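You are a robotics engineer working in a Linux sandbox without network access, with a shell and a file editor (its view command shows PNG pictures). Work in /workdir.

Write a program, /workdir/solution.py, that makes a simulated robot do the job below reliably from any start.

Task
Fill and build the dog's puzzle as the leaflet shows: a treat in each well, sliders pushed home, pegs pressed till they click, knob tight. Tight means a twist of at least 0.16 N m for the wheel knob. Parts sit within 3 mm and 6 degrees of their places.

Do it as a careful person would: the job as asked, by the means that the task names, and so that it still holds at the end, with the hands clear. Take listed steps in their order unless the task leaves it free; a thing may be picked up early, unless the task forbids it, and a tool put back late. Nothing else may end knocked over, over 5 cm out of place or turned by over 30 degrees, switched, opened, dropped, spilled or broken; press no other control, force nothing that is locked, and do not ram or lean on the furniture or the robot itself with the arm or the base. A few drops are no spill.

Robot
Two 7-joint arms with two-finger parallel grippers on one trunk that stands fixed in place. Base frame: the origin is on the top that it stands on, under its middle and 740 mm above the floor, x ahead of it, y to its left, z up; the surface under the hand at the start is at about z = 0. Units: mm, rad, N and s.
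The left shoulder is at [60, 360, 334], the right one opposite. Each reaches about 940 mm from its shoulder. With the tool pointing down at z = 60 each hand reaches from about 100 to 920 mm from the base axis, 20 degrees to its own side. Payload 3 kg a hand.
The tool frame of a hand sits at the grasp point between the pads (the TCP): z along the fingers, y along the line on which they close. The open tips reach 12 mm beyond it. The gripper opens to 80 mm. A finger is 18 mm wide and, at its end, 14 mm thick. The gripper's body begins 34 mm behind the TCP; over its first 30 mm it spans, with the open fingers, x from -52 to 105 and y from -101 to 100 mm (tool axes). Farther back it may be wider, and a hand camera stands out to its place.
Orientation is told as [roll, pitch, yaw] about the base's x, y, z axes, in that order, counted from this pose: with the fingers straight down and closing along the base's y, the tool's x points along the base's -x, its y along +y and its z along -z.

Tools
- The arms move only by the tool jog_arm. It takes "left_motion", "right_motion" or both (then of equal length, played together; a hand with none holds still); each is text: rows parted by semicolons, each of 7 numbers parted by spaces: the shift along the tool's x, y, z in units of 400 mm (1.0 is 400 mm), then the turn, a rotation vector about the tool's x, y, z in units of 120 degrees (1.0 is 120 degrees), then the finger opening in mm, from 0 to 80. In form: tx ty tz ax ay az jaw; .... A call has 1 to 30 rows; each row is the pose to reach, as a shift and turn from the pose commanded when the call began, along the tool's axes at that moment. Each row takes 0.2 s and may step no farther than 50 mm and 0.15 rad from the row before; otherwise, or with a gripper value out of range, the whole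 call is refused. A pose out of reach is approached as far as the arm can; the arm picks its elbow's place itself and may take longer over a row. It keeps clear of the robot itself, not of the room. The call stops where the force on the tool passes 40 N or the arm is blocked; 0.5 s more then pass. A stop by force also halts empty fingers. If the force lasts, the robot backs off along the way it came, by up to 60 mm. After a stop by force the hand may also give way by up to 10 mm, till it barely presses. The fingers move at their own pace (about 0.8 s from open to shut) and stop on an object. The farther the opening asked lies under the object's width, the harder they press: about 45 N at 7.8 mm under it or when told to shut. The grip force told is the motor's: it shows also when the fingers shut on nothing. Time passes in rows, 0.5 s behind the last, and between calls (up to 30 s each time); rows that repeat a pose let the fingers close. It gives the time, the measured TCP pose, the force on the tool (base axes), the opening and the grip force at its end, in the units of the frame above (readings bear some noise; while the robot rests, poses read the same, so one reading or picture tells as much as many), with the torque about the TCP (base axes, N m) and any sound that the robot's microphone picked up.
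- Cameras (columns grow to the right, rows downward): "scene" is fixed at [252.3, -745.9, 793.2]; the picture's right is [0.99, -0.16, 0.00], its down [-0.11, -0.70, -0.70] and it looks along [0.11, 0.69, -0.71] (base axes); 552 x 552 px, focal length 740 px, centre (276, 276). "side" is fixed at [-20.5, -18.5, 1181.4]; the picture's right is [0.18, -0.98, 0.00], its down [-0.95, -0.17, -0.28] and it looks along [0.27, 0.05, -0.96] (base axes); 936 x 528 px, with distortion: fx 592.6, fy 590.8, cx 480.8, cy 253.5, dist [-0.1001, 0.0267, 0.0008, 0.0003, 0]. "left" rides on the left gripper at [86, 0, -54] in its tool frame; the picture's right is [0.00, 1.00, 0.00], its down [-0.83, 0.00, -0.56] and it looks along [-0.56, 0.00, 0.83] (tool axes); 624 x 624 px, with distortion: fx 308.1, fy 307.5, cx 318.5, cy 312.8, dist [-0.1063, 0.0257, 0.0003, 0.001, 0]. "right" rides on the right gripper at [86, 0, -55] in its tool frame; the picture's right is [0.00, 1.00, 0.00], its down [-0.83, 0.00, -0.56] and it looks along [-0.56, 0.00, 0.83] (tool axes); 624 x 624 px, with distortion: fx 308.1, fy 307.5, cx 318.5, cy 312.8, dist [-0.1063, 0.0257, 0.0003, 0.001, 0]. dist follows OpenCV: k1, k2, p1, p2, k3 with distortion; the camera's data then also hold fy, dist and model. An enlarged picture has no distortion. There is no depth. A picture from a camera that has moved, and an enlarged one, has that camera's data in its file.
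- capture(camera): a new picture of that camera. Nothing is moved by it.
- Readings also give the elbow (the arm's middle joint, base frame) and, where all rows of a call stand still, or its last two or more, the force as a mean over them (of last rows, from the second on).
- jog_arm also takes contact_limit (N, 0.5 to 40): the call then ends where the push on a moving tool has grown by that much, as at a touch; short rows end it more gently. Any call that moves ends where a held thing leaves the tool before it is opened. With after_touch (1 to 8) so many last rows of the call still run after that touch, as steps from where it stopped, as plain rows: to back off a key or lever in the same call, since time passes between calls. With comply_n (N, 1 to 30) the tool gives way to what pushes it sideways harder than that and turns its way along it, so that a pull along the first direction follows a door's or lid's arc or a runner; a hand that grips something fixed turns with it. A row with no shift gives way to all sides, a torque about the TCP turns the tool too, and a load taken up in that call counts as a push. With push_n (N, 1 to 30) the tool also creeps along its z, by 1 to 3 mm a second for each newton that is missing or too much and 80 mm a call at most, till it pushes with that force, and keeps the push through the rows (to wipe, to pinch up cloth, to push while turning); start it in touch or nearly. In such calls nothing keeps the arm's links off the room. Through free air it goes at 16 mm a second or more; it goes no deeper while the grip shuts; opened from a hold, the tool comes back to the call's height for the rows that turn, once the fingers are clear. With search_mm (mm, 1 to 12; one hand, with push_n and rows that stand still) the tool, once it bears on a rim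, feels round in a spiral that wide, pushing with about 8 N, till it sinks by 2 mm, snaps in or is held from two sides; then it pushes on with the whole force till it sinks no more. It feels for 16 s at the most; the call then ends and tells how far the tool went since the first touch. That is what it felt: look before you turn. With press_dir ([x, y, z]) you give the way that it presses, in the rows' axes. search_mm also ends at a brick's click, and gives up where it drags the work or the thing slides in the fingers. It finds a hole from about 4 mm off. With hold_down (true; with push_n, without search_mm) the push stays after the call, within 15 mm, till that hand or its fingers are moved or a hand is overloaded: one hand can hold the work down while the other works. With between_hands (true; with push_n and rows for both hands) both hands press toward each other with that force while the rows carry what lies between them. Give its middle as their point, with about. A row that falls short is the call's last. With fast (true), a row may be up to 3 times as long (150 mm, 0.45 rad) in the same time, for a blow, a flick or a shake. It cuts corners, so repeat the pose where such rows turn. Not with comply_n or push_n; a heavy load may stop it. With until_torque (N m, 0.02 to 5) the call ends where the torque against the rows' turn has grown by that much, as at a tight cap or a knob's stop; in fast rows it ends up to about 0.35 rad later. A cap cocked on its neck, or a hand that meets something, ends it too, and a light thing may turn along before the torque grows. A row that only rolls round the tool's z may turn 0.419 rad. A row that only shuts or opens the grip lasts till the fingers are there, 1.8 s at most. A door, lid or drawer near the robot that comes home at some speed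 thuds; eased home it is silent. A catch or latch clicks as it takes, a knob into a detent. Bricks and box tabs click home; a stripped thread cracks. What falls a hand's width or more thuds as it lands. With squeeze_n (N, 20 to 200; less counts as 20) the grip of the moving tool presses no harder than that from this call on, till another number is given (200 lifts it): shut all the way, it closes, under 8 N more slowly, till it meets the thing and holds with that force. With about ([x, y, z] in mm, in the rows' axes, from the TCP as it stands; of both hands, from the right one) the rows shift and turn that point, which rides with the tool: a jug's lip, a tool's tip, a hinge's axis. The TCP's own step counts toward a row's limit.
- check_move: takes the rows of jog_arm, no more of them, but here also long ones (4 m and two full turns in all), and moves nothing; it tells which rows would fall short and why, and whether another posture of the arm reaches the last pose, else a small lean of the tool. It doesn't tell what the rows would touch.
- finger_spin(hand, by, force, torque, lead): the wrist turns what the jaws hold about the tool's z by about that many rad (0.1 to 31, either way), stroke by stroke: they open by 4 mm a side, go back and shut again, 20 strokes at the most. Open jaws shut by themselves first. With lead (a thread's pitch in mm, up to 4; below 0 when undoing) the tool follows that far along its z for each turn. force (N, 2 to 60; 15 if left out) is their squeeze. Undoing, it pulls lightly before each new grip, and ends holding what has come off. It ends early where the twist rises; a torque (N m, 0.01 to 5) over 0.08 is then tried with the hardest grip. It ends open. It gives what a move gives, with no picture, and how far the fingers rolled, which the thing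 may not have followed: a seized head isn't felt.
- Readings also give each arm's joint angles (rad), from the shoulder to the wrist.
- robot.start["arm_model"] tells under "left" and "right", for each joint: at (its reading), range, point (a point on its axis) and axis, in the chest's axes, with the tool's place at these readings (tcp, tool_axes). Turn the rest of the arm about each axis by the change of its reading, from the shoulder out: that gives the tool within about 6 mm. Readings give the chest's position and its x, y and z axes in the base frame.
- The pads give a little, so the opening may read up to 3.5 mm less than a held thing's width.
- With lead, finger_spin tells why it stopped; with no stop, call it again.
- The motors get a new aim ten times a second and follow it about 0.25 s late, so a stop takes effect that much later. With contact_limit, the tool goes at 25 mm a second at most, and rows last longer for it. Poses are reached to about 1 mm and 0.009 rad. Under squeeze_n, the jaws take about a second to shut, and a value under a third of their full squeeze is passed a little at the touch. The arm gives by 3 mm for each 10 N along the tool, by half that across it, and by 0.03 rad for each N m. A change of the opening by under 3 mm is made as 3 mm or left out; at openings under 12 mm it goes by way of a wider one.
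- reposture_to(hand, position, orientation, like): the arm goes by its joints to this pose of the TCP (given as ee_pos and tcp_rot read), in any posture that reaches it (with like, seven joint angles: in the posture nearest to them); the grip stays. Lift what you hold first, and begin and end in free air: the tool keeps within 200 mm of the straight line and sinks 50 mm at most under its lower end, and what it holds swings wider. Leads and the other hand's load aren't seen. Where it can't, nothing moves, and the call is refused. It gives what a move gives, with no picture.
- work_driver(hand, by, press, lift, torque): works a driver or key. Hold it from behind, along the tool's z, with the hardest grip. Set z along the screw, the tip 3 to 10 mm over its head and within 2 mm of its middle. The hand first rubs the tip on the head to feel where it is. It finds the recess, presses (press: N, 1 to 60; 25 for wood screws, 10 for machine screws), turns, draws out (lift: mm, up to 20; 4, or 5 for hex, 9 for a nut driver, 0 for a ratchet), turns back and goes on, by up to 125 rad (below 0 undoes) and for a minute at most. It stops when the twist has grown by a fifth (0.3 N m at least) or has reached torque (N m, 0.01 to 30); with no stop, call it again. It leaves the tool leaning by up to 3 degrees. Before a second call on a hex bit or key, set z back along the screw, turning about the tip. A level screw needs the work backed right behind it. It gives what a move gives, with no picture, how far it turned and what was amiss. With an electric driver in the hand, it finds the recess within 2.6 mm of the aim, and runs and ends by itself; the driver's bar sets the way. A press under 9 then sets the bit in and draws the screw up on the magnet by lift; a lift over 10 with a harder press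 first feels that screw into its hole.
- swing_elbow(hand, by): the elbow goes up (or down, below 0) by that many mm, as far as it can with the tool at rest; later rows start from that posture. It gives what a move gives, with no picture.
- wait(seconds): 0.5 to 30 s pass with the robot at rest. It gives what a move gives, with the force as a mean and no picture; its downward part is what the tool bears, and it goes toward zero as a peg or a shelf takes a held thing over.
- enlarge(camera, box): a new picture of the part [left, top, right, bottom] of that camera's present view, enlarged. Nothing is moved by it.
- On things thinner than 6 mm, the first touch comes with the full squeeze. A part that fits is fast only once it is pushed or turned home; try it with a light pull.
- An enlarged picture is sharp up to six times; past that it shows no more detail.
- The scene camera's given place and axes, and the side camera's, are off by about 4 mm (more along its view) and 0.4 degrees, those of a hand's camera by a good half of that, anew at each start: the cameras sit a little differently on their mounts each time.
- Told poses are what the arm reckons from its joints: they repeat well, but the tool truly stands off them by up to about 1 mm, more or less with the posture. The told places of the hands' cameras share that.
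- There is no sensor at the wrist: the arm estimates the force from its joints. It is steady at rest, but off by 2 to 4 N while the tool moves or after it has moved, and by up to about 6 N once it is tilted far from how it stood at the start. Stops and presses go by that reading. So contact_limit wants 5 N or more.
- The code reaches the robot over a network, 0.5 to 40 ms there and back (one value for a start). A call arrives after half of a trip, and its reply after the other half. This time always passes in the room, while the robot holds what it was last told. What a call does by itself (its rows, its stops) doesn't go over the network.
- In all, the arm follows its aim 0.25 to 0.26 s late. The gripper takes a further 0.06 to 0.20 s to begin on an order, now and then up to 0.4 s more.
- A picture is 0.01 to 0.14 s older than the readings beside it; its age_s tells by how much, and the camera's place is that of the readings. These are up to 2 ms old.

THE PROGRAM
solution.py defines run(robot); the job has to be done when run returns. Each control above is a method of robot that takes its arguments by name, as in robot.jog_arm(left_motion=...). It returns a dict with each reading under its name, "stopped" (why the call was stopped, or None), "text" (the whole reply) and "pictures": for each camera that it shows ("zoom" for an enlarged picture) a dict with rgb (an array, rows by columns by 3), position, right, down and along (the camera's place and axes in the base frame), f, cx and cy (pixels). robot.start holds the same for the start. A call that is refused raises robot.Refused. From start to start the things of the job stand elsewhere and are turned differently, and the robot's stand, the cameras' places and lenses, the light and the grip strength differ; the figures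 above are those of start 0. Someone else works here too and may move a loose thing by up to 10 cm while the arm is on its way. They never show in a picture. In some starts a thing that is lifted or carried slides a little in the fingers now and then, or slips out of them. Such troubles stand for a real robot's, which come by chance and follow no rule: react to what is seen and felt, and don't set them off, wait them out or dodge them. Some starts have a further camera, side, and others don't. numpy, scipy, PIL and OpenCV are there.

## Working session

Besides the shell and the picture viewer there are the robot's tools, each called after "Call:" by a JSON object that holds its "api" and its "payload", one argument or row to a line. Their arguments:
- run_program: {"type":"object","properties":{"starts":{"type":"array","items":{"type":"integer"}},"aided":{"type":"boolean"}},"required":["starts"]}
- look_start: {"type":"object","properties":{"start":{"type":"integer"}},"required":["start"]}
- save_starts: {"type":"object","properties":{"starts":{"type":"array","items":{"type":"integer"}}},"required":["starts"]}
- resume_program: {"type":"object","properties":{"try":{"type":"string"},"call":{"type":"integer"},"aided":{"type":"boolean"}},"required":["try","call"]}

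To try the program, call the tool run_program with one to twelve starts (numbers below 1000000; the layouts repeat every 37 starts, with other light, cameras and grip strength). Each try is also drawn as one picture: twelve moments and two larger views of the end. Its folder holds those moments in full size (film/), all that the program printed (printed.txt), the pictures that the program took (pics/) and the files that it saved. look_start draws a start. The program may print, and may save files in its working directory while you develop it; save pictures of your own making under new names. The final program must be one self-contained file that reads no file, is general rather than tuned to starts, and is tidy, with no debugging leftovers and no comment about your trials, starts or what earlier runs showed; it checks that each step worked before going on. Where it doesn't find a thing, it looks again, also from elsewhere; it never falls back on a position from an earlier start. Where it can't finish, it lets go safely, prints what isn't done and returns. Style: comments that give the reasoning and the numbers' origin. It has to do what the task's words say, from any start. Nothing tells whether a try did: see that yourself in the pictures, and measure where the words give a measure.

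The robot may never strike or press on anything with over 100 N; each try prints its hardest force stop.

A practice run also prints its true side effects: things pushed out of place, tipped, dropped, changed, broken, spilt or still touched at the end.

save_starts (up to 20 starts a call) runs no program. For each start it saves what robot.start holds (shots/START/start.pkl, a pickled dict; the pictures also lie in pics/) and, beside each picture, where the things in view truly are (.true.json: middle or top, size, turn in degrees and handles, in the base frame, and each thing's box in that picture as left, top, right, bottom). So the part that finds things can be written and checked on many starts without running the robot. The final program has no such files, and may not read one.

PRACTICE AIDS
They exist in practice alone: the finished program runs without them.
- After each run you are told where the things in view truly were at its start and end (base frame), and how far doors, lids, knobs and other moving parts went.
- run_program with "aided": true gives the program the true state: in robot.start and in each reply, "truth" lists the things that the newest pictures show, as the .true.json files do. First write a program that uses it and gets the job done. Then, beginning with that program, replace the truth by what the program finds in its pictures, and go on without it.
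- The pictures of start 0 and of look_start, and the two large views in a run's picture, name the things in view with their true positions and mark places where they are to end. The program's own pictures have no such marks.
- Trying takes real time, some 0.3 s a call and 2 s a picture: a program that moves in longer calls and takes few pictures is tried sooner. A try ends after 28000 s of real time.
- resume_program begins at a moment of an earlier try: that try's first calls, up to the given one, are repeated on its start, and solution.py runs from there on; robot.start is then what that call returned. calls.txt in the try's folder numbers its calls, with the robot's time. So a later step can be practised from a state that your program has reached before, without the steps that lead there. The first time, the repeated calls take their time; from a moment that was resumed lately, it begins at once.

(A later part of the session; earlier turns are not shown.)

```bash
cd /workdir; cat src/a_head.py src/b_motion.py
```

```text
"""Fills and builds the dog's treat puzzle in the order of its leaflet.

Units are mm, rad, N and s. Things are found with the two hand cameras only, since the fixed
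cameras stand too far off for fits of a millimetre and the side camera may be missing.
"""
import math
from dataclasses import dataclass, replace

import cv2
import numpy as np
from scipy import ndimage
from scipy.optimize import least_squares
from scipy.spatial.transform import Rotation

UP = np.array([0.0, 0.0, 1.0])


class Trouble(Exception):
    """A step did not go as planned; the caller looks again and tries anew."""


class Misfit(Trouble):
    """A hand holds its load in a way that won't do; it has to be set down and taken again."""


# ---------------------------------------------------------------------------------------------
# Small geometry
# ---------------------------------------------------------------------------------------------

FINGERS_DOWN = np.diag([-1.0, 1.0, -1.0])  # the tool's axes at roll = pitch = yaw = 0


def turn(rotvec):
    return Rotation.from_rotvec(rotvec).as_matrix()


def rotvec_of(matrix):
    return Rotation.from_matrix(matrix).as_rotvec()


def turn_z(angle):
    c, s = math.cos(angle), math.sin(angle)
    return np.array([[c, -s, 0.0], [s, c, 0.0], [0.0, 0.0, 1.0]])


def attitude(yaw, lean=0.0):
    """Tool axes with the closing line level. A lean above 0 raises the camera's side."""
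    c, s = math.cos(lean), math.sin(lean)
    return turn_z(yaw) @ np.array([[c, 0.0, s], [0.0, 1.0, 0.0], [-s, 0.0, c]]) @ FINGERS_DOWN


def yaw_and_lean(axes):
    yaw = math.atan2(-axes[0, 1], axes[1, 1])
    along = turn_z(-yaw) @ axes[:, 2]
    return yaw, math.atan2(-along[0], -along[2])


def wrap(angle, period=2 * math.pi):
    return (angle + period / 2) % period - period / 2


def unit(vector):
    return np.asarray(vector, float) / np.linalg.norm(vector)


def level(angle):
    """The level direction at this angle from the base's x."""
    return np.array([math.cos(angle), math.sin(angle), 0.0])


def heading(vector):
    return math.atan2(vector[1], vector[0])


def apart(a, b):
    """Distance as seen from above."""
    return math.hypot(a[0] - b[0], a[1] - b[1])


# ---------------------------------------------------------------------------------------------
# The arms
# ---------------------------------------------------------------------------------------------

WRIST = 207.0  # from the TCP back to the wrist, by the arm model


class Chain:
    """One arm's kinematics, from robot.start["arm_model"], for many poses at a time."""

    def __init__(self, model, chest):
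        self.at = np.array(model["at"])
        self.limits = np.array(model["range"])
        self.points = np.array(model["point"]) + chest
        self.axes = np.array([unit(axis) for axis in model["axis"]])
        self.tcp = np.array(model["tcp"]) + chest
        self.tool = Rotation.from_matrix(np.array(model["tool_axes"]).T).as_matrix()
        self.shoulder = self.points[1]
        self.sense = np.sign(self.axes[0, 2])  # the two arms count their roll joints oppositely

    def forward(self, joints):
        """TCP, tool axes, and a point on and the direction of each joint's axis."""
        count = len(joints)
        spin, shift = np.tile(np.eye(3), (count, 1, 1)), np.zeros((count, 3))
        points, axes = np.zeros((count, 7, 3)), np.zeros((count, 7, 3))
        for i in range(7):
            points[:, i] = spin @ self.points[i] + shift
            axes[:, i] = spin @ self.axes[i]
            spin = spin @ turn(np.outer(joints[:, i] - self.at[i], self.axes[i]))
            shift = points[:, i] - spin @ self.points[i]
        return spin @ self.tcp + shift, spin @ self.tool, points, axes

    def solve(self, positions, axes):
        """Elbow-up joints for these poses, and how far they stay from the limits (rad).

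        The third joint is held at 0, which keeps the elbow at its highest. A pose that is
        not reached gets a margin of -1.
        """
        positions, axes = np.reshape(positions, (-1, 3)), np.reshape(axes, (-1, 3, 3))
        wrists = positions - WRIST * axes[:, :, 2]
        bearing = np.arctan2(wrists[:, 1] - self.shoulder[1], wrists[:, 0] - self.shoulder[0])
        yaws = np.arctan2(-axes[:, 0, 1], axes[:, 1, 1])
        middle = self.limits[6].mean()
        joints = np.tile([0.0, 0.2, 0.0, 2.2, 0.0, 0.8, 0.0], (len(positions), 1))
        joints[:, 0] = self.sense * bearing
        joints[:, 6] = wrap(self.sense * (bearing - yaws) - middle) + middle
        free = [0, 1, 3, 4, 5, 6]
        for _ in range(14):
            tcp, tool, points, lines = self.forward(joints)
            miss = np.hstack([(positions - tcp) / 300, rotvec_of(axes @ tool.transpose(0, 2, 1))])
            jacobian = np.concatenate([np.cross(lines, tcp[:, None] - points) / 300, lines], 2)
            jacobian = jacobian[:, free]
            normal = jacobian @ jacobian.transpose(0, 2, 1) + 1e-3 * np.eye(6)
            step = np.linalg.solve(normal, jacobian @ miss[:, :, None])[:, :, 0]
            joints[:, free] += step / np.maximum(1, np.abs(step).max(1) / 0.5)[:, None]
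        margin = np.minimum(joints - self.limits[:, 0], self.limits[:, 1] - joints).min(1)
        # An elbow under 0.55 rad is close to stretched (0.47), where the arm turns sluggish.
        margin = np.minimum(margin, joints[:, 3] - 0.55)
        return joints, np.where(np.linalg.norm(miss, axis=1) < 0.004, margin, -1.0)


class Arm:
    """Moves one hand to poses in the base frame and keeps track of what it was told."""

    def __init__(self, link, name):
        self.link, self.name = link, name
        start = link.robot.start
        self.chain = Chain(start["arm_model"][name], np.array(start["chest position"]))
        self.jaw = float(np.clip(self.gap, 0, 80))
        self.aim, self.aim_axes = self.position, self.axes
        self.unsure = False

    def read(self, key):
        return self.link.readings[f"{self.name}_{key}"]

    @property
    def position(self):
        return np.array(self.read("ee_pos"), float)

    @property
    def axes(self):
        return Rotation.from_euler("xyz", self.read("tcp_rot")).as_matrix() @ FINGERS_DOWN

    @property
    def gap(self):
        return self.read("finger_gap")

    @property
    def force(self):
        return np.array(self.read("contact_force"), float)

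    def rows(self, poses):
        lines = []
        for position, axes, jaw in poses:
            shift = self.aim_axes.T @ (position - self.aim) / 400
            swing = rotvec_of(self.aim_axes.T @ axes) / math.radians(120)
            lines.append(" ".join(f"{value:.6f}" for value in (*shift, *swing, jaw)))
        return {f"{self.name}_motion": "; ".join(lines)}

    def track(self, share=1.0):
        """Rows count from the commanded pose, which isn't told: estimate it from readings."""
        self.aim = self.aim + share * (self.position - self.aim)
        self.aim_axes = turn(share * rotvec_of(self.axes @ self.aim_axes.T)) @ self.aim_axes

    def call(self, tool, **arguments):
        """A tool that moves this hand by itself."""
        reply = self.link.call(tool, hand=self.name, **arguments)
        self.track()
        self.unsure = True
        return reply

    def play(self, poses, touching=False, **options):
        """Runs the poses as rows. The reply's "stopped" also tells of a row that fell short."""
        for first in range(0, len(poses), 30):
            part = poses[first:first + 30]
            reply = dict(self.link.call("jog_arm", **self.rows(part), **options))
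            self.aim, self.aim_axes, self.jaw = part[-1]
            if "out of reach" in reply["text"]:
                reply["stopped"] = reply["stopped"] or "out of reach"
            if reply["stopped"] or "push_n" in options or "comply_n" in options:
                self.track()
                self.unsure = True
            elif not touching:
                # In free air a reading scatters by about 0.4 mm round the commanded pose.
                strayed = np.linalg.norm(self.position - self.aim) > 1.2
                self.track(1.0 if self.unsure or strayed else 0.3)
                self.unsure = False
            if reply["stopped"]:
                break
        return reply

    def straight(self, position=None, axes=None, jaw=None, step=40.0, swing=0.14):
        """Poses along a straight line from the aim, in steps of at most step and swing."""
        position = self.aim if position is None else np.asarray(position, float)
        spin = np.zeros(3) if axes is None else rotvec_of(axes @ self.aim_axes.T)
        jaw = self.jaw if jaw is None else jaw
        shift = position - self.aim
        count = max(1, math.ceil(max(np.linalg.norm(shift) / step, np.linalg.norm(spin) / swing)))
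        return [(self.aim + shift * k / count, turn(spin * k / count) @ self.aim_axes, jaw)
                for k in range(1, count + 1)]

    def go(self, position=None, axes=None, jaw=None, step=40.0, hold=0, **options):
        poses = self.straight(position, axes, jaw, step)
        return self.play(poses + poses[-1:] * hold, **options)

    def polar(self, position, axes, joints):
        """A pose as the wrist's radius and bearing from the shoulder, height, roll and lean."""
        yaw, lean = yaw_and_lean(axes)
        away = position - WRIST * axes[:, 2] - self.chain.shoulder
        roll = -self.chain.sense * joints[6]  # roughly; it tells which way round the wrist is
        return np.array([math.hypot(away[0], away[1]), heading(away), position[2],
                         roll + wrap(yaw - heading(away) - roll), lean])

    def pose_at(self, polar):
        radius, bearing, height, roll, lean = polar
        axes = attitude(bearing + roll, lean)
        position = self.chain.shoulder + radius * level(bearing) + WRIST * axes[:, 2]
        position[2] = height
        return position, axes

    def corners(self, goal, height, inset):
        """The corners of a way to the goal: up, round the shoulder at this height, and down.

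        Going round the shoulder keeps the wrist within its turn and the elbow from folding
        shut, which it does with the wrist nearer than about 320 mm. The inset (rad) swings the
        corners forward, away from the mast, and stands the tool upright between them.
        """
        ends = [self.polar(self.aim, self.aim_axes, self.read("joint angles")),
                self.polar(goal.middle, goal.axes, self.chain.solve(goal.middle, goal.axes)[0][0])]
        vias = [end.copy() for end in ends if height]
        for via in vias:
            via[0], via[2] = np.clip(via[0], 340, 770), max(via[2], height)
            if inset:
                via[1], via[4] = via[1] - np.clip(via[1], -inset, inset), 0
        return [ends[0], *vias, ends[1]]

    def route(self, corners, pace):
        """Poses through the corners; pace is the share of the longest fast rows."""
        poses = []
        for a, b in zip(corners, corners[1:]):
            change = b - a
            angle = math.hypot(change[1] + change[3], change[4])
            swing = WRIST * math.hypot((change[1] + change[3]) * max(abs(a[4]), abs(b[4])),
                                       change[4])
            length = math.hypot(change[0], change[1] * max(a[0], b[0]), change[2]) + swing
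            count = math.ceil(max(length / 150, angle / 0.45) / pace - 0.02)
            poses += [self.pose_at(a + change * k / count) for k in range(1, count + 1)]
        return poses or [self.pose_at(corners[-1])]

    def falls_short(self, poses):
        """Whether check_move, which also knows the robot's own body, objects to these poses."""
        picks = np.unique(np.linspace(0, len(poses) - 1, 30).astype(int))
        reply = self.link.robot.check_move(**self.rows([poses[k] for k in picks]))
        return "fall short" in reply["text"]

    def raise_elbow(self):
        """The elbow drifts sideways over many moves; it is put back up before it gets far."""
        joints, margin = self.chain.solve(self.position, self.axes)
        if margin[0] > 0.03:
            now = np.array([self.read("joint angles")])
            elbows = [self.chain.forward(q)[2][0, 3] for q in (joints, now)]
            if np.linalg.norm(elbows[0] - elbows[1]) > 110:
                self.call("swing_elbow", by=float(elbows[0][2] - elbows[1][2]))

    def untwist(self):
        """Goes high up by the joints, into the elbow-up posture that all plans assume."""
        bearing = np.clip(heading(self.position - self.chain.shoulder), -0.7, 0.7)
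        position, axes = self.pose_at((450, bearing, 350, 0, 0))
        self.call("reposture_to", position=position.tolist(), orientation=[0.0, 0.0, bearing],
                  like=self.chain.solve(position, axes)[0][0].tolist())


class Link:
    """The robot, with its latest readings."""

    def __init__(self, robot):
        self.robot = robot
        self.readings = dict(robot.start)

    def call(self, tool, **arguments):
        reply = getattr(self.robot, tool)(**arguments)
        self.readings.update(reply)
        return reply
```

```bash
cd /workdir; cat src/c_shapes.py src/d_view.py
```

```text
# ---------------------------------------------------------------------------------------------
# Shapes. The sizes are measured in enlarged pictures, against the table top at z = 0.
# ---------------------------------------------------------------------------------------------

ANGLES = np.arange(96) * 2 * math.pi / 96
RADIAL = np.stack([np.cos(ANGLES), np.sin(ANGLES), 0 * ANGLES], 1)


def oblong(half_x, half_y, corner):
    """A rectangle with rounded corners, as its radius at each of the ANGLES."""
    low, high = np.zeros(len(ANGLES)), np.full(len(ANGLES), half_x + half_y)
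    for _ in range(20):
        radius = (low + high) / 2
        over = np.abs(radius[:, None] * RADIAL[:, :2]) - [half_x - corner, half_y - corner]
        outside = np.linalg.norm(np.maximum(over, 0), axis=1) > corner
        low, high = np.where(outside, low, radius), np.where(outside, radius, high)
    return low


def circle(x, y, z, radius):
    """An edge on a level face, as points and tangents."""
    radial = RADIAL[::3]
    return np.array([x, y, z]) + radius * radial, np.cross(UP, radial)


def segment(start, end):
    start, end = np.array(start, float), np.array(end, float)
    shares = np.linspace(0.05, 0.95, max(3, int(np.linalg.norm(end - start) / 6)))[:, None]
    return start + shares * (end - start), np.tile(unit(end - start), (len(shares), 1))


class Shape:
    """A solid stacked from level outlines (radius, height), with marks on its upper faces.

    Its own frame has z along its axis and the origin at half its height.
    """

    def __init__(self, outlines, marks=(), window=None):
        self.radii = np.array([np.broadcast_to(radius, ANGLES.shape) for radius, _ in outlines])
        heights = np.array([height for _, height in outlines], float)
        self.height, self.radius = heights[-1], self.radii.max()
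        self.levels = heights - self.height / 2
        self.rings = self.radii[:, :, None] * RADIAL + self.levels[:, None, None] * UP
        self.hull = self.rings.reshape(-1, 3)
        self.slices = [self.rings[k:k + 2].reshape(-1, 3) for k in np.flatnonzero(np.diff(heights))]
        self.window = None if window is None else window[0] - self.height / 2 * UP
        around = np.roll(self.rings, -1, 1) - self.rings
        around /= np.linalg.norm(around, axis=2, keepdims=True)
        upward = self.rings[1:] - self.rings[:-1]
        faces = np.cross(around[:-1] + around[1:], upward)
        faces /= np.linalg.norm(faces, axis=2, keepdims=True)
        lids = np.tile(UP, (1, len(ANGLES), 1))
        stack = np.concatenate([-lids, faces, lids])
        middles = (self.rings + np.roll(self.rings, -1, 1)) / 2
        # Each edge point: place, tangent, the normals of the faces that meet there, and
        # whether it shows from any side (a crease or a mark) or only as part of the outline.
        edges = [(middles[k, ::2], around[k, ::2], stack[k, ::2], stack[k + 1, ::2], True)
                 for k in range(len(outlines))]
        for k, face in enumerate(faces):
            count = int((self.levels[k + 1] - self.levels[k]) / 1.5)
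            for share in (np.arange(count) + 0.5) / max(count, 1):
                edges.append((self.rings[k] + share * upward[k], upward[k], face,
                              np.roll(face, 1, 0), False))
        for points, tangents in [*marks, *([window] if window else [])]:
            top = np.tile(UP, (len(points), 1))
            edges.append((points - self.height / 2 * UP, tangents, top, top, True))
        self.points, self.tangents, self.left, self.right = (
            np.concatenate([edge[k] for edge in edges]) for k in range(4))
        self.tangents /= np.linalg.norm(self.tangents, axis=1, keepdims=True)
        self.sharp = np.concatenate([np.full(len(edge[0]), edge[4]) for edge in edges])

    def contains(self, points):
        """Whether the points lie at least 0.4 mm deep in the solid."""
        z = points[..., 2]
        row = np.interp(z + 0.4, self.levels + 1e-6 * np.arange(len(self.levels)),
                        np.arange(len(self.levels)))
        column = np.arctan2(points[..., 1], points[..., 0]) % (2 * math.pi) / ANGLES[1]
        radius = ndimage.map_coordinates(self.radii, [row, column], order=1, mode="nearest")
        return (np.abs(z) < self.height / 2 - 0.4) & (
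            np.hypot(points[..., 0], points[..., 1]) < radius - 0.4)

    def edges(self, eye):
        """The edge points that an eye (own frame) sees, and their tangents."""
        sight = eye - self.points
        left, right = (np.einsum("ij,ij->i", face, sight) > 0 for face in (self.left, self.right))
        chosen = np.flatnonzero((left != right) | (self.sharp & left))
        sight = sight[chosen] / np.linalg.norm(sight[chosen], axis=1, keepdims=True)
        steps = np.linspace(1.5, 1.3 * self.height, 10)[:, None, None]
        chosen = chosen[~self.contains(self.points[chosen] + steps * sight).any(0)]
        return self.points[chosen], self.tangents[chosen]


BOARD_TOP = 31.0
WELL_FLOOR = 8.5
POST = (0.0, 40.0)
POST_TOP = 75.0
CONE_WELLS = {"red": (-54.0, -64.0), "yellow": (0.0, -64.0), "blue": (54.0, -64.0)}
WHEEL_WELLS = [(0.0, 71.0), (-26.8, 24.5), (26.8, 24.5)]
CHANNELS = (-118.0, 118.0)  # x of the sliders' channels, which run along the board's y
SLIDER_HOME, PEG_HOLE = 62.0, -8.0  # y in a channel
WELLS = WHEEL_WELLS + [(x, SLIDER_HOME) for x in CHANNELS] + list(CONE_WELLS.values())
WINDOW = 33.7  # from the wheel's middle to its window's, along the wheel's y


def board_marks():
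    marks = [circle(x, y, BOARD_TOP - 0.8, 15) for x, y in WELLS]
    for x, y in CONE_WELLS.values():
        marks += [circle(x, y, BOARD_TOP, radius) for radius in (19.3, 23.5)]
    for x in CHANNELS:
        marks.append(circle(x, PEG_HOLE, BOARD_TOP - 0.8, 4.8))
        for side in (-1, 1):
            marks += [segment((x + side * off, -91, 37.5), (x + side * off, 4, 37.5))
                      for off in (20.6, 26)]
            marks += [segment((x + side * off, 5, 40.6), (x + side * off, 88, 40.6))
                      for off in (15.3, 26)]
    return marks


BOARD = Shape([(oblong(155, 105, 14), 0), (oblong(155, 105, 14), BOARD_TOP - 0.6),
               (oblong(154.5, 104.5, 13.5), BOARD_TOP)], board_marks())
TREAT = Shape([(10, 0), (11, 1), (11, 12.7), (9, 15)], [circle(0, 0, 15, 5)])
WHEEL = Shape([(50.6, 0), (50.6, 5.3), (14.9, 5.3), (14.9, 20.7), (14, 22)],
              [circle(0, 0, 22, 5.1)], window=circle(0, WINDOW, 5.3, 12.2))
COLLAR = Shape([(11, 0), (12, 1), (12, 8), (11, 9)], [circle(0, 0, 9, 5.4)])
KNOB = Shape([(10, 0), (10, 3), (16.8, 3), (16.8, 16.2), (15.4, 19)])
SLIDER = Shape([(oblong(20, 22, 5.9), 0), (oblong(20, 22, 5.9), 6), (oblong(7, 12.8, 2), 6),
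                (oblong(7, 12.8, 2), 25.5), (oblong(5.8, 11.6, 1), 27)])
PEG = Shape([(3.5, 0), (5, 2.2), (5, 12), (9, 12), (9, 29), (7, 32)])
CONE = Shape([(13.5, 0), (13.5, 7), (19, 7), (19, 10), (10.9, 25), (10.9, 38), (7.8, 41)])
PAD = Shape([(oblong(110, 55, 1), 0), (oblong(110, 55, 1), 8.5)])
RACK = Shape([(oblong(60, 14, 1), 0), (oblong(60, 14, 1), 20)])


# ---------------------------------------------------------------------------------------------
# Pictures, and fitting a shape's edges to them
# ---------------------------------------------------------------------------------------------

def box(xs, ys, zs):
    return np.array([[x, y, z] for x in xs for y in ys for z in zs], float)


def finger_blocks(gap):
    """Corner points of the fingers' parts in the tool frame, for an opening."""
    blocks = []
    for side in (-1, 1):
        for block in (box((-9, 9), (0.5, 14), (-9, 11.5)),
                      np.vstack([box((-9, 9), (6, 16), (-9,)), box((-11, 11), (12, 28), (-36,))])):
            blocks.append((block + [0, gap / 2, 0]) * [1, side, 1])
    return blocks


@dataclass
class Pose:
    """Where a shape's own frame lies."""
    middle: np.ndarray
    axes: np.ndarray

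    def to_base(self, points):
        return self.middle + np.asarray(points, float) @ self.axes.T

    def to_own(self, points):
        return (points - self.middle) @ self.axes

    def moved(self, twist):
        return Pose(self.middle + twist[:3], turn(twist[3:]) @ self.axes)

    def seen_from(self, other):
        return Pose(other.to_own(self.middle), other.axes.T @ self.axes)

    def carried_by(self, other):
        return Pose(other.to_base(self.middle), other.axes @ self.axes)

    @property
    def tilt(self):
        return math.acos(np.clip(self.axes[2, 2], -1, 1))

    @property
    def yaw(self):
        return heading(self.axes[:, 0])


class View:
    """A hand camera's picture, with the hand's pose and the correction of the camera's mount."""

    def __init__(self, picture, tool, gap, mount):
        self.rgb, self.tool, self.gap = picture["rgb"], tool, gap
        self.focal = np.array([picture["f"], picture.get("fy") or picture["f"]], float)
        self.centre = np.array([picture["cx"], picture["cy"]], float)
        self.dist = np.zeros(5) if picture.get("dist") is None else np.array(picture["dist"])
        told = np.array([picture[key] for key in ("right", "down", "along")], float).T
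        self.told = Pose(np.array(picture["position"], float), told)
        self.seat(mount)
        # Logarithms make an edge count alike in light and shade; the 12 damps the grain in the
        # dark. Red against green counts double, as it parts the treats from the wood.
        red, green, blue = np.log(self.rgb.astype(np.float32) + 12).transpose(2, 0, 1)
        tones = np.dstack([(red + 2 * green + blue) / 4, 2 * (red - green), blue - green])
        self.tones = cv2.GaussianBlur(tones, (0, 0), 0.8)
        self.free = self.beside_the_hand()
        self.labels = None  # each pixel's material, once the wood's tone is known

    def seat(self, mount):
        """Applies a correction (shift and turn, in tool axes) to the told camera pose."""
        self.camera = self.told.moved((mount.reshape(2, 3) @ self.tool.axes.T).ravel())

    def project(self, points):
        own = self.camera.to_own(np.asarray(points, float))
        x, y = np.moveaxis(own[..., :2] / np.maximum(own[..., 2:], 1), -1, 0)
        k1, k2, p1, p2, k3 = self.dist
        r2 = np.minimum(x * x + y * y, 3.0)  # the lens model holds up to the picture's corners
        gain = 1 + r2 * (k1 + r2 * (k2 + r2 * k3))
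        bent = np.stack([x * gain + 2 * p1 * x * y + p2 * (r2 + 2 * x * x),
                         y * gain + p1 * (r2 + 2 * y * y) + 2 * p2 * x * y], -1)
        return self.centre + self.focal * bent

    def on_level(self, pixels, height):
        """Where the rays of these pixels meet a height."""
        bent = ((np.reshape(pixels, (-1, 1, 2)) - self.centre) / self.focal).astype(float)
        flat = cv2.undistortPoints(bent, np.eye(3), self.dist)[:, 0]
        rays = np.hstack([flat, np.ones((len(flat), 1))]) @ self.camera.axes.T
        return self.camera.middle + rays * (
            (height - self.camera.middle[2]) / np.minimum(rays[:, 2:], -1e-3))

    def scale(self, point):
        """Pixels for a millimetre at this point."""
        return self.focal[0] / max(self.camera.to_own(point)[2], 30)

    def cover(self, mask, points, value=1):
        """Paints the outline of a convex body into a mask."""
        pixels = np.clip(self.project(points), -5000, 5000).astype(np.float32)
        cv2.fillConvexPoly(mask, np.round(cv2.convexHull(pixels) * 8).astype(np.int32), value,
                           shift=3)

    def beside_the_hand(self):
        mask = np.ones(self.rgb.shape[:2], np.uint8)
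        for block in finger_blocks(self.gap):
            self.cover(mask, self.tool.to_base(block), 0)
        mask[max(0, int(self.project(self.tool.to_base([22, 40, -34]))[1])):] = 0  # the palm
        size = 2 * round(1.5 * self.scale(self.tool.middle)) + 1
        return cv2.erode(mask, np.ones((size, size), np.uint8), borderValue=1)

    def sample(self, image, pixels):
        """Image values at pixels (any array that ends in 2); 0 outside the picture."""
        grid = np.ascontiguousarray(pixels, np.float32).reshape(-1, pixels.shape[-2], 2)
        values = cv2.remap(image, grid, None, cv2.INTER_LINEAR)
        return values.reshape(pixels.shape[:-1] + image.shape[2:])

    def shows(self, points):
        return self.sample(self.free, self.project(np.atleast_2d(points))) > 0


class Probes:
    """Lines across a shape's predicted edges in one view, with the edge strength along them."""

    COUNT = 41

    def __init__(self, view, shape, pose, reach, covers=(), above=-20.0):
        own, tangents = shape.edges(pose.to_own(view.camera.middle))
        points = pose.to_base(own)
        pixels = view.project(points)
        along = view.project(points + 0.1 * tangents @ pose.axes.T) - pixels
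        along /= np.linalg.norm(along, axis=1, keepdims=True) + 1e-9
        free = view.free.copy()
        free[:4], free[-4:], free[:, :4], free[:, -4:] = 0, 0, 0, 0
        for body in covers:
            view.cover(free, body, 0)
        seen = (view.sample(free, pixels) > 0) & (points[:, 2] > above)
        self.view = view
        self.own, self.points, self.pixels = own[seen], points[seen], pixels[seen]
        self.normals = along[seen, ::-1] * [-1, 1]
        self.step = max(0.4, 2 * reach * view.scale(pose.middle) / (self.COUNT - 1))
        self.strength = np.zeros((0, self.COUNT))
        if seen.any():
            self.strength = self.measure(along[seen], free)

    def measure(self, along, free):
        offsets = (np.arange(self.COUNT) - self.COUNT // 2) * self.step
        lines = self.pixels[:, None] + offsets[:, None] * self.normals[:, None]
        tones = sum(self.view.sample(self.view.tones, lines + side * along[:, None])
                    for side in (-1.5, 0, 1.5)) / 3
        slope = np.linalg.norm(np.gradient(tones, axis=1), axis=2) / min(self.step, 1.5)
        slope *= self.view.sample(free, lines) > 0
        # Each clear edge becomes a peak near 1, whatever its contrast; the wood's grain and
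        # the picture's noise, with slopes of about 0.01 a pixel, stay low.
        nearby = ndimage.maximum_filter1d(slope, 2 * math.ceil(3 / self.step) + 1, axis=1)
        return (slope / (nearby + 1e-6)) ** 2 * nearby ** 2 / (nearby ** 2 + 0.025 ** 2)

    def rates(self, middle, twists):
        """How many steps each edge point moves along its line for each twist."""
        shifts = twists[:, None, :3] + np.cross(twists[:, None, 3:], self.points - middle)
        moved = self.view.project(self.points + 0.01 * shifts) - self.pixels
        return np.einsum("kij,ij->ik", moved, self.normals) / (0.01 * self.step)

    def nearest_peaks(self, width):
        """Offset (steps) and strength of the edge within this many pixels of the prediction."""
        middle, rows = self.COUNT // 2, np.arange(len(self.strength))
        closeness = np.exp(-0.5 * ((np.arange(self.COUNT) - middle) * self.step / width) ** 2)
        index = np.clip((self.strength * closeness).argmax(1), 1, self.COUNT - 2)
        for _ in range(3):
            before, at, after = (self.strength[rows, index + k] for k in (-1, 0, 1))
            index = np.clip(index + (after > at) - (before > np.maximum(at, after)), 1,
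                            self.COUNT - 2)
        before, at, after = (self.strength[rows, index + k] for k in (-1, 0, 1))
        fraction = np.clip((before - after) / (2 * np.minimum(before - 2 * at + after, -1e-6)),
                           -1, 1)
        return index + fraction - middle, at * closeness[index]


def shifts(*directions):
    return [np.r_[direction, 0, 0, 0] for direction in directions]


def swings(*directions):
    return [np.r_[0, 0, 0, direction] for direction in directions]


def vote(strength, rates, spread, random):
    """The change of pose that most edge points agree on, by narrowing random draws."""
    rows, middle = np.arange(len(strength)), strength.shape[1] // 2
    mean = np.zeros(rates.shape[1])
    for blur in (2.0, 1.4, 1.0, 0.6):
        smooth = ndimage.gaussian_filter1d(strength, blur, axis=1)
        smooth[:, [0, -1]] = smooth.mean()
        draws = random.multivariate_normal(mean, spread, 300, method="cholesky")
        draws[0] = mean
        index = np.clip(np.rint(draws @ rates.T).astype(int) + middle, 0, 2 * middle)
        scores = smooth[rows, index].mean(1) - 0.002 * (draws ** 2).sum(1)
        best = draws[np.argsort(-scores)[:25]]
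        mean = best[:4].mean(0)
        spread = 0.1 * spread + (best - mean).T @ (best - mean) / len(best)
    return mean


def fit(views, shape, pose, twists, reaches=(5.0, 2.0), covers=(), above=-20.0):
    """Moves the pose along the twists (each one likely step) till its edges meet the pictures'.

    Edges behind the covers (convex bodies) or sunk below a height are left out. Gives the pose
    and a score from 0 to 1: the share of edge points that lie on an edge.
    """
    twists, random = np.array(twists, float), np.random.default_rng(0)
    for reach in (*reaches, None, None):
        probes = [Probes(view, shape, pose, reach or 1.5, covers, above) for view in views]
        rates = np.vstack([p.rates(pose.middle, twists) for p in probes if len(p.points)]
                          or [np.zeros((0, len(twists)))])
        if len(rates) < 20:
            return pose, 0.0
        if reach:
            spread = np.linalg.inv(rates.T @ rates / len(rates) / 6 ** 2 + np.eye(len(twists)))
            change = vote(np.vstack([p.strength for p in probes]), rates, spread, random)
        else:
            peaks = [p.nearest_peaks(max(1.2, 0.35 * p.view.scale(pose.middle))) for p in probes]
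            offsets, weights = (np.concatenate(part) for part in zip(*peaks))
            weighted = rates.T * weights
            change = np.linalg.solve(weighted @ rates + 4 * np.eye(len(twists)), weighted @ offsets)
        pose = pose.moved(change @ twists)
    return pose, float(weights.mean())


def calibrate(views, board):
    """The error of a camera's mount, and the board's pose, from views of the board.

    Seen at several yaws of the hand, an error of the mount swings round with the hand while
    the board stays, so the two can be told apart.
    """
    matches = []
    for view in views:
        view.seat(np.zeros(6))
        freedom = shifts(*4 * np.eye(3)) + swings(*0.015 * np.eye(3))
        pose, score = fit([view], BOARD, board, freedom, (9.0, 3.0))
        if score > 0.45:
            probes = Probes(view, BOARD, pose, 1.5)
            offsets, weights = probes.nearest_peaks(1.2)
            found = probes.pixels + (offsets * probes.step)[:, None] * probes.normals
            matches.append((view, probes.own, probes.normals, found, np.sqrt(weights)))
    if len(matches) < 3:
        raise Trouble("the board is not seen well enough to calibrate the camera")

    def placed(values):
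        return board.moved(np.r_[values[6:8], 0, 0, 0, values[8]])

    def misses(values):
        parts = [values[:6] / np.repeat([2.5, 0.004], 3)]  # the size of error that is stated
        for view, own, normals, found, weights in matches:
            view.seat(values[:6])
            away = view.project(placed(values).to_base(own)) - found
            parts.append(weights * np.einsum("ij,ij->i", away, normals))
        return np.concatenate(parts)

    scale = np.r_[np.repeat([1, 0.004], 3), 1, 1, 0.004]
    values = least_squares(misses, np.zeros(9), x_scale=scale, loss="soft_l1").x
    for view in views:
        view.seat(values[:6])
    return values[:6], placed(values)
```

```bash
cd /workdir; cat src/e_colour.py src/f_find.py src/g_scene.py
```

```text
# ---------------------------------------------------------------------------------------------
# Colours
# ---------------------------------------------------------------------------------------------

# Each material from light to shade: log brightness, red less green, blue less green, all
# counted from the table's wood, which takes out a camera's exposure and colour cast.
MATERIALS = {
    "wood": [(0.35, -0.11, 0.08), (-0.2, 0.04, -0.04), (-1.4, 0.14, -0.03)],
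    "treat": [(0.0, 0.17, -0.03), (-0.9, 0.38, -0.16), (-1.5, 0.55, 0.12)],
    "rack": [(-0.45, 0.15, 0.08), (-1.4, 0.27, 0.05)],
    "orange": [(0.15, 0.2, -0.2), (-0.6, 0.55, -0.6), (-1.5, 0.9, -0.3)],
    "red": [(-0.3, 0.7, 0.3), (-1.5, 1.35, 0.2)],
    "yellow": [(0.4, -0.16, -0.5), (-0.3, 0.02, -1.05), (-1.1, 0.2, -0.9)],
    "blue": [(-0.2, -0.5, 0.85), (-0.9, -0.7, 1.0), (-1.5, -0.45, 0.8)],
    "purple": [(-0.1, 0.05, 0.85), (-0.6, 0.28, 1.2), (-1.3, 0.4, 1.1)],
    "teal": [(0.1, -0.6, 0.38), (-0.4, -1.2, 0.38), (-1.4, -1.1, 0.38), (-2.0, -0.6, 0.38)],
    "black": [(-0.9, -0.18, 0.35), (-2.4, -0.22, 0.37)],
    "pale": [(0.75, -0.26, 0.39), (-0.4, -0.18, 0.32), (0.4, -0.2, 0.26), (-0.2, -0.13, 0.17)],
}
TONE_STEP = np.array([0.1, 0.02, 0.03])  # about the scatter of one material's tones
TONE_LOW, TONE_HIGH = np.array([-3.0, -1.5, -1.4]), np.array([1.0, 1.6, 1.5])


def material_table():
    """The nearest material (from 1 up) for each cell of tones."""
    seeds = np.zeros(((TONE_HIGH - TONE_LOW) / TONE_STEP + 1).astype(int), np.uint8)
    for number, path in enumerate(MATERIALS.values(), 1):
        for a, b in zip(path, path[1:]):
            cells = np.rint((np.linspace(a, b, 50) - TONE_LOW) / TONE_STEP).astype(int)
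            seeds[tuple(cells.T)] = number
    nearest = ndimage.distance_transform_edt(seeds == 0, return_distances=False,
                                             return_indices=True)
    return seeds[tuple(nearest)]


MATERIAL_TABLE = material_table()


def wood_tone(view):
    """The median tone of the table top, or None where too little of it shows."""
    pixels = np.mgrid[0:view.free.shape[1]:6, 0:view.free.shape[0]:6].reshape(2, -1).T
    tones = view.tones[pixels[:, 1], pixels[:, 0]] / [1, 2, 1]
    x, y, _ = view.on_level(pixels, 0).T
    wood = ((0 < x) & (x < 750) & (abs(y) < 600) & (view.free[pixels[:, 1], pixels[:, 0]] > 0)
            & (abs(tones[:, 1] - 0.28) < 0.18) & (tones[:, 2] < -0.25))  # as any camera shows it
    return np.median(tones[wood], axis=0) if wood.mean() > 0.15 else None


def label_materials(view, wood):
    """Each pixel's material; 0 where the hand is in the way."""
    tones = np.clip(view.tones / [1, 2, 1] - wood, TONE_LOW, TONE_HIGH - TONE_STEP)
    cells = np.rint((tones - TONE_LOW) / TONE_STEP).astype(np.int16)
    return MATERIAL_TABLE[cells[..., 0], cells[..., 1], cells[..., 2]] * view.free


def made_of(labels, *names):
    numbers = [list(MATERIALS).index(name) + 1 for name in names]
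    return np.isin(labels, numbers).astype(np.uint8)


# ---------------------------------------------------------------------------------------------
# Finding a part in a picture
# ---------------------------------------------------------------------------------------------

X_AXIS, Y_AXIS = np.eye(3)[:2]


@dataclass(eq=False)
class Kind:
    """A sort of loose part."""
    name: str
    count: int
    shape: Shape
    materials: tuple  # its own, then those that its shaded sides may pass for
    grip: float  # the height above its foot at which the pads are to bear
    widths: tuple  # there, along its own x, and along y too if it is not round
    tilts: tuple = ()  # the turns (degrees, about its own x and y) at which it can also lie
    period: float = 0.0  # the turn about its axis after which it looks the same; 0 for any

    @property
    def lying(self):
        """The tilt at which it lies on its side, if it is round and can."""
        tilts = [x for x, _ in self.tilts if 90 <= x < 180 and not self.period]
        return math.radians(tilts[0]) if tilts else None

    def rests(self):
        """The axes of all the ways it may lie, in steps that the edge fit can bridge."""
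        upright = np.arange(0, self.period - 0.01, math.radians(15)) if self.period else [0]
        found = [turn_z(yaw) for yaw in upright]
        for tilt in self.tilts:
            yaws = np.arange(0, 6.2, math.radians(30)) if tilt[0] < 180 else [0]
            found += [turn_z(yaw) @ turn(np.radians([*tilt, 0])) for yaw in yaws]
        return found

    def resting(self, place, axes, floor):
        """The pose over this place with the lowest point on the floor."""
        depth = -(self.shape.hull @ axes[2]).min()
        return Pose(np.array([place[0], place[1], floor + depth]), axes)


# A treat may also lean on an edge. A fallen cone or slider lies on its rim and its head, which
# gives the odd angles.
KINDS = {kind.name: kind for kind in [
    Kind("wheel", 1, WHEEL, ("pale",), 14.5, (29.8,), (), 2 * math.pi),
    Kind("slider", 2, SLIDER, ("orange", "treat"), 16.5, (14, 25.6), ((115, 0), (0, 124)),
         math.pi),
    Kind("red cone", 1, CONE, ("red", "orange", "treat"), 30, (21.8,), ((106, 0),)),
    Kind("yellow cone", 1, CONE, ("yellow",), 30, (21.8,), ((106, 0),)),
    Kind("blue cone", 1, CONE, ("blue",), 30, (21.8,), ((106, 0),)),
    Kind("knob", 1, KNOB, ("purple",), 11, (33.6,), ((90, 0), (180, 0))),
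    Kind("treat", 8, TREAT, ("treat", "orange", "red"), 11, (22,), ((35, 0), (90, 0), (180, 0))),
    Kind("peg", 2, PEG, ("pale",), 23, (18,), ((90, 0), (180, 0))),
    Kind("collar", 1, COLLAR, ("black",), 8.5, (24,), ((90, 0),)),
]}


@dataclass(eq=False)
class Thing:
    kind: Kind
    pose: Pose

    def bodies(self):
        """Its convex pieces."""
        return [self.pose.to_base(piece) for piece in self.kind.shape.slices]

    @property
    def foot(self):
        return self.pose.to_base(self.kind.shape.hull)[:, 2].min()

    def outline(self, view):
        mask = np.zeros_like(view.free)
        for body in self.bodies():
            view.cover(mask, body)
        if self.kind.shape.window is not None:
            view.cover(mask, self.pose.to_base(self.kind.shape.window), 0)
        return mask & view.free


def centroid(mask):
    moments = cv2.moments(mask, True)
    return np.array([moments["m10"], moments["m01"]]) / max(moments["m00"], 1)


def patch_near(view, kind, guess):
    """The pixels of a kind's colours round the guess, following their middle a little way."""
    scale, centre = view.scale(guess), view.project(guess)
    size = np.ones((max(1, round(scale)),) * 2, np.uint8)
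    mask = cv2.morphologyEx(made_of(view.labels, *kind.materials), cv2.MORPH_OPEN, size)
    reach = np.linalg.norm(kind.shape.hull, axis=1).max() + 2
    for slack in (6, 3, 1):
        disc = np.zeros_like(mask)
        cv2.circle(disc, [int(value) for value in centre], int((reach + slack) * scale), 1, -1)
        patch = mask & disc
        centre = centroid(patch) if patch.any() else centre
    return patch


def overlap(outline, patch):
    return cv2.countNonZero(outline & patch) / max(cv2.countNonZero(outline | patch), 1)


def refine(view, thing, floors, covers):
    """Fits a thing's edges and sets it on the nearest of the floors. Gives the edge score."""
    kind, pose = thing.kind, thing.pose
    sight = unit(pose.middle - view.camera.middle)
    across = unit(np.cross(UP, pose.axes[:, 2]) + 1e-6 * X_AXIS)
    flat = abs(pose.axes[2, 2]) > 0.999
    turns = swings(0.2 * UP) if kind.period or not flat else []
    if kind.name == "treat":
        turns = swings(0.25 * across, 0.25 * np.cross(pose.axes[:, 2], across))
    level_shifts = shifts(2 * X_AXIS, 2 * Y_AXIS)
    # Only its size tells how far off it is: good to some 2 mm, enough to choose the floor.
    thing.pose, _ = fit([view], kind.shape, pose, level_shifts + shifts(5 * sight) + turns,
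                        (4.0, 2.0), covers)
    if kind.name == "treat" and abs(thing.pose.axes[2, 2]) > math.cos(0.2):
        thing.pose.axes, turns = pose.axes if flat else np.eye(3), []
    floor = min(floors, key=lambda height: abs(height - thing.foot))
    thing.pose.middle = thing.pose.middle + sight * (floor - thing.foot) / sight[2]
    thing.pose, score = fit([view], kind.shape, thing.pose, level_shifts + turns, (), covers)
    return score


def locate(view, kind, guess, floors, covers=(), known=None):
    """The thing of this kind near the guess in an enlarged view, or None.

    Each way it may lie is laid over the patch of its colour, and those that match best have
    their edges fitted. A pose that is known from an earlier look is tried first.
    """
    patch = patch_near(view, kind, guess)
    if not patch.any():
        return None
    centre, trials = centroid(patch), []
    for axes in ([known.axes] if known else []) + kind.rests():
        thing = Thing(kind, kind.resting(guess, axes, floors[0]))
        for _ in range(2):
            seen, wanted = view.on_level([centroid(thing.outline(view)), centre],
                                         thing.pose.middle[2])
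            thing.pose.middle = thing.pose.middle + np.clip(wanted - seen, -25, 25)
        trials.append((overlap(thing.outline(view), patch), thing))
    first = [trials.pop(0)] if known or not kind.period else []
    best, best_score = None, 0.0
    for rank, (_, thing) in enumerate(first + sorted(trials, key=lambda trial: -trial[0])[:12]):
        edges = refine(view, thing, floors, covers)
        thing.edges, thing.cover = edges, overlap(thing.outline(view), patch)
        score = edges * thing.cover
        if score > best_score + 0.01:
            best, best_score = thing, score
        if best_score > 0.62 or (rank > 3 and kind.name != "treat"):
            break
    return best if best_score > 0.25 else None


# ---------------------------------------------------------------------------------------------
# The table, seen from above
# ---------------------------------------------------------------------------------------------

CELL = 3.0
CORNER = np.array([-90.0, -930.0])  # the maps cover all that the arms can reach
MAP = np.stack(np.broadcast_arrays(np.arange(CORNER[0], 930, CELL)[:, None],
                                   np.arange(CORNER[1], 930, CELL), 0.0), -1)


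def from_above(view, height, hidden=()):
    """A view's materials on the map, as if all lay at this height; 0 where it doesn't see."""
    labels = view.labels.copy()
    for body in hidden:
        view.cover(labels, body, 0)
    points = MAP + height * UP
    labels = cv2.remap(labels, view.project(points).astype(np.float32), None, cv2.INTER_NEAREST)
    away = points - view.camera.middle
    return labels * (np.hypot(away[..., 0], away[..., 1]) < -2 * away[..., 2])  # up to 63 degrees


def stencil(half_x, half_y=None, yaw=0.0):
    """A filter for a disc or an oblong: the mean inside, less that in a 12 mm rim round it."""
    count = math.ceil((math.hypot(half_x, half_y or 0) + 15) / CELL)
    x, y = np.mgrid[-count:count + 1, -count:count + 1] * CELL
    if half_y is None:
        outside = np.hypot(x, y) - half_x
    else:
        c, s = math.cos(yaw), math.sin(yaw)
        outside = np.maximum(abs(c * x + s * y) - half_x, abs(c * y - s * x) - half_y)
    inner, rim = outside <= 0, (outside > 3) & (outside <= 15)
    return (inner / inner.sum() - rim / rim.sum()).astype(np.float32)


def best_oblong(image, half_x, half_y, yaws):
    """The score, place and yaw of the oblong that stands out most in a map."""
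    best = (-1.0, None, None)
    for yaw in yaws:
        scores = cv2.filter2D(image.astype(np.float32), -1, stencil(half_x, half_y, yaw),
                              borderType=cv2.BORDER_CONSTANT)
        cell = np.unravel_index(scores.argmax(), scores.shape)
        if scores[cell] > best[0]:
            best = (scores[cell], MAP[cell], yaw)
    return best


def merged(views, height, materials, hidden=()):
    """On the map, 1 where the views see these materials and -1 where any of them sees wood.

    Wood wins, since a tall thing hides a different stretch of it from each viewpoint.
    """
    maps = np.array([from_above(view, height, hidden) for view in views])
    return np.where(made_of(maps, "wood").any(0), -1, made_of(maps, *materials).any(0))


def drum(x, y, radius, top):
    return np.vstack([circle(x, y, z, radius)[0] for z in (0, top)])


TALL = 250.0  # whatever reaches this height counts as endless
# The robot's own parts that stand on the table: the mast's foot, plate and pole, and each
# arm's column with its base plate.
ROBOT_BODIES = [drum(0, 0, 54, 60), box((-115, 76), (-30, 30), (0, 110)),
                box((-90, 22), (-24, 24), (0, TALL)),
                *(drum(60, y, 84, TALL) for y in (-360, 360)),
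                *(box((-90, 60), (y - 105, y + 105), (0, 110)) for y in (-360, 360))]


def board_bodies():
    bodies = [BOARD.hull + BOARD.height / 2 * UP, drum(*POST, 4.5, POST_TOP)]
    for x in CHANNELS:
        bodies.append(box((x - 26, x + 26), (84, 89), (0, 40.6)))
        for side in (-1, 1):
            bodies += [box((x + side * 20.6, x + side * 26), (-91, 5), (0, 37.5)),
                       box((x + side * 15.3, x + side * 26), (4, 89), (0, 40.6))]
    return bodies


BOARD_BODIES = board_bodies()
LEVEL_FREEDOM = shifts(3 * X_AXIS, 3 * Y_AXIS) + swings(0.02 * UP)


class Scene:
    """What is known of the things on the table."""

    def __init__(self):
        self.table = None  # on the map
        self.board = None  # a Pose with its origin on the table top
        self.pad = self.rack = None
        self.leaflet = []
        self.loose = []
        self.placed = {}  # the name of a place -> the Thing there, in the board's frame

    def placed_things(self):
        return [Thing(thing.kind, thing.pose.carried_by(self.board))
                for thing in self.placed.values()]

    def board_bodies(self):
        return [self.board.to_base(body) for body in BOARD_BODIES] + [
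            body for thing in self.placed_things() for body in thing.bodies()]

    def bodies(self, without=None):
        flats = [pose.to_base(shape.hull) for pose, shape in ((self.pad, PAD), (self.rack, RACK))
                 if pose]
        return ROBOT_BODIES + self.leaflet + flats + self.board_bodies() + [
            body for thing in self.loose if thing is not without for body in thing.bodies()]

    def missing(self, kind):
        known = self.loose + list(self.placed.values())
        return kind.count - sum(thing.kind is kind for thing in known)

    def twin(self, thing):
        """Whether a thing that is already known takes up the same room."""
        return any(np.linalg.norm(other.pose.middle - thing.pose.middle) < 12
                   for other in self.loose + self.placed_things() if other.kind is thing.kind)

    def floors(self, place):
        """The heights that a thing may rest on here, the likeliest first."""
        def over(pose, shape):
            return pose and (abs(pose.to_own(place)[:2]) < shape.hull.max(0)[:2]).all()

        if over(self.board, BOARD):
            return [BOARD_TOP, BOARD_TOP + 6]  # the wheel and the rails are about 6 mm high
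        if over(self.rack, RACK):
            return [RACK.height, 8.7, 0.0]
        # The pad and the collar, on which a treat may sit, are both about 8.7 mm thick.
        return [8.7, 0.0] if over(self.pad, PAD) else [0.0, 8.7]

    def find_table(self, views):
        """The table is the convex hull of the largest stretch of wood."""
        wood = (merged(views, 0, ()) < 0).astype(np.uint8)
        wood = cv2.morphologyEx(wood, cv2.MORPH_OPEN, np.ones((15, 15), np.uint8))
        stretches = cv2.findContours(wood, cv2.RETR_EXTERNAL, cv2.CHAIN_APPROX_SIMPLE)[0]
        large = [stretch for stretch in stretches if cv2.contourArea(stretch) * CELL ** 2 > 4e4]
        if not large:
            raise Trouble("the table is not seen")
        self.table = cv2.fillConvexPoly(np.zeros_like(wood), cv2.convexHull(np.vstack(large)), 1)

    def fit_board(self, views, board, reaches, covers=()):
        """The board's pose and score, fitted with all that stands on it masked out."""
        covers = [*covers, *(board.to_base(body) for thing in self.placed.values()
                             for body in thing.bodies() if thing.kind.name != "treat")]
        lift = BOARD.height / 2 * UP
        pose, score = fit(views, BOARD, Pose(board.middle + lift, board.axes), LEVEL_FREEDOM,
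                          reaches, covers)
        return Pose(pose.middle - lift, pose.axes), score

    def find_board(self, views, covers=()):
        """Looks for the board anywhere; its wells and rails tell which way round it lies."""
        teal = merged(views, BOARD_TOP, ("teal",), covers) * self.table
        strength, place, yaw = best_oblong(teal, 155, 105, np.radians(np.arange(0, 180, 5)))
        board, score = max((self.fit_board(views, Pose(place, turn_z(yaw + flip)), (20, 8, 3),
                                           covers) for flip in (0, math.pi)), key=lambda f: f[1])
        if strength < 0.6 or score < 0.3:
            raise Trouble("the board is not seen")
        self.board = board

    def find_leaflet(self, views):
        """The leaflet is a card of 420 by 297 mm that leans back at 55 degrees."""
        card = merged(views, 0, ("pale", "teal"), ROBOT_BODIES + self.board_bodies())
        strength, place, yaw = best_oblong(card * self.table, 60, 210,
                                           np.radians(np.arange(-30, 31, 3)))
        foot = Pose(place - 60 * level(yaw), turn_z(yaw))
        self.leaflet = [foot.to_base(box((x - 8, 190), (-220, 220), (0, (x + 10) * 1.43)))
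                        for x in range(0, 170, 10)] if strength > 0.8 else []

    def find_flat(self, views, shape, material):
        hidden = ROBOT_BODIES + self.leaflet + self.board_bodies()
        image = merged(views, shape.height, (material,), hidden) * self.table
        strength, place, yaw = best_oblong(image, *shape.hull.max(0)[:2],
                                           np.radians(np.arange(0, 180, 6)))
        start = Pose(place + shape.height / 2 * UP, turn_z(yaw))
        return fit(views, shape, start, LEVEL_FREEDOM, (8, 3))[0] if strength > 1.0 else None

    def find_fixtures(self, views):
        """The leaflet, the pad and the pegs' rack take no part, but are in the hands' way."""
        self.find_leaflet(views)
        self.pad = self.find_flat(views, PAD, "pale") or self.pad
        self.rack = self.find_flat(views, RACK, "rack") or self.rack

    def sightings(self, view, kind, on_board):
        """Places where a view shows a patch like this kind's, the clearest first."""
        known = self.loose + [t for t in self.placed_things() if t.kind.name != "wheel"]
        hidden = ROBOT_BODIES + self.leaflet + [body for t in known for body in t.bodies()]
        if not on_board:
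            hidden += self.board_bodies()
        if self.pad and "pale" in kind.materials:
            hidden.append(self.pad.to_base(PAD.hull))
        height = kind.shape.height / 2
        image = made_of(from_above(view, height, hidden), kind.materials[0])
        scores = cv2.filter2D(image.astype(np.float32), -1, stencil(kind.shape.radius))
        scores *= cv2.erode(self.table, np.ones((9, 9), np.uint8))
        places = []
        while scores.max() > (0.2 if kind.name == "collar" else 0.35):  # the collar is a ring
            row, column = np.unravel_index(scores.argmax(), scores.shape)
            cv2.circle(scores, (int(column), int(row)), int(1.6 * kind.shape.radius / CELL), 0, -1)
            pixel = view.project(MAP[row, column] + height * UP)
            places.append(view.on_level(pixel, height + self.floors(MAP[row, column])[0])[0])
        return places

    def forget_gone(self, view):
        """Drops the things in whose place the view shows the bare table or pad."""
        for thing in list(self.loose):
            if view.shows(thing.pose.to_base(thing.kind.shape.hull[::8])).mean() > 0.9:
                labels = view.labels[thing.outline(view) > 0]
                bare = ("wood",) if "pale" in thing.kind.materials else ("wood", "pale")
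                own = made_of(labels, *thing.kind.materials)
                if len(labels) > 50 and made_of(labels, *bare).mean() > 0.7 and own.mean() < 0.1:
                    self.loose.remove(thing)
```

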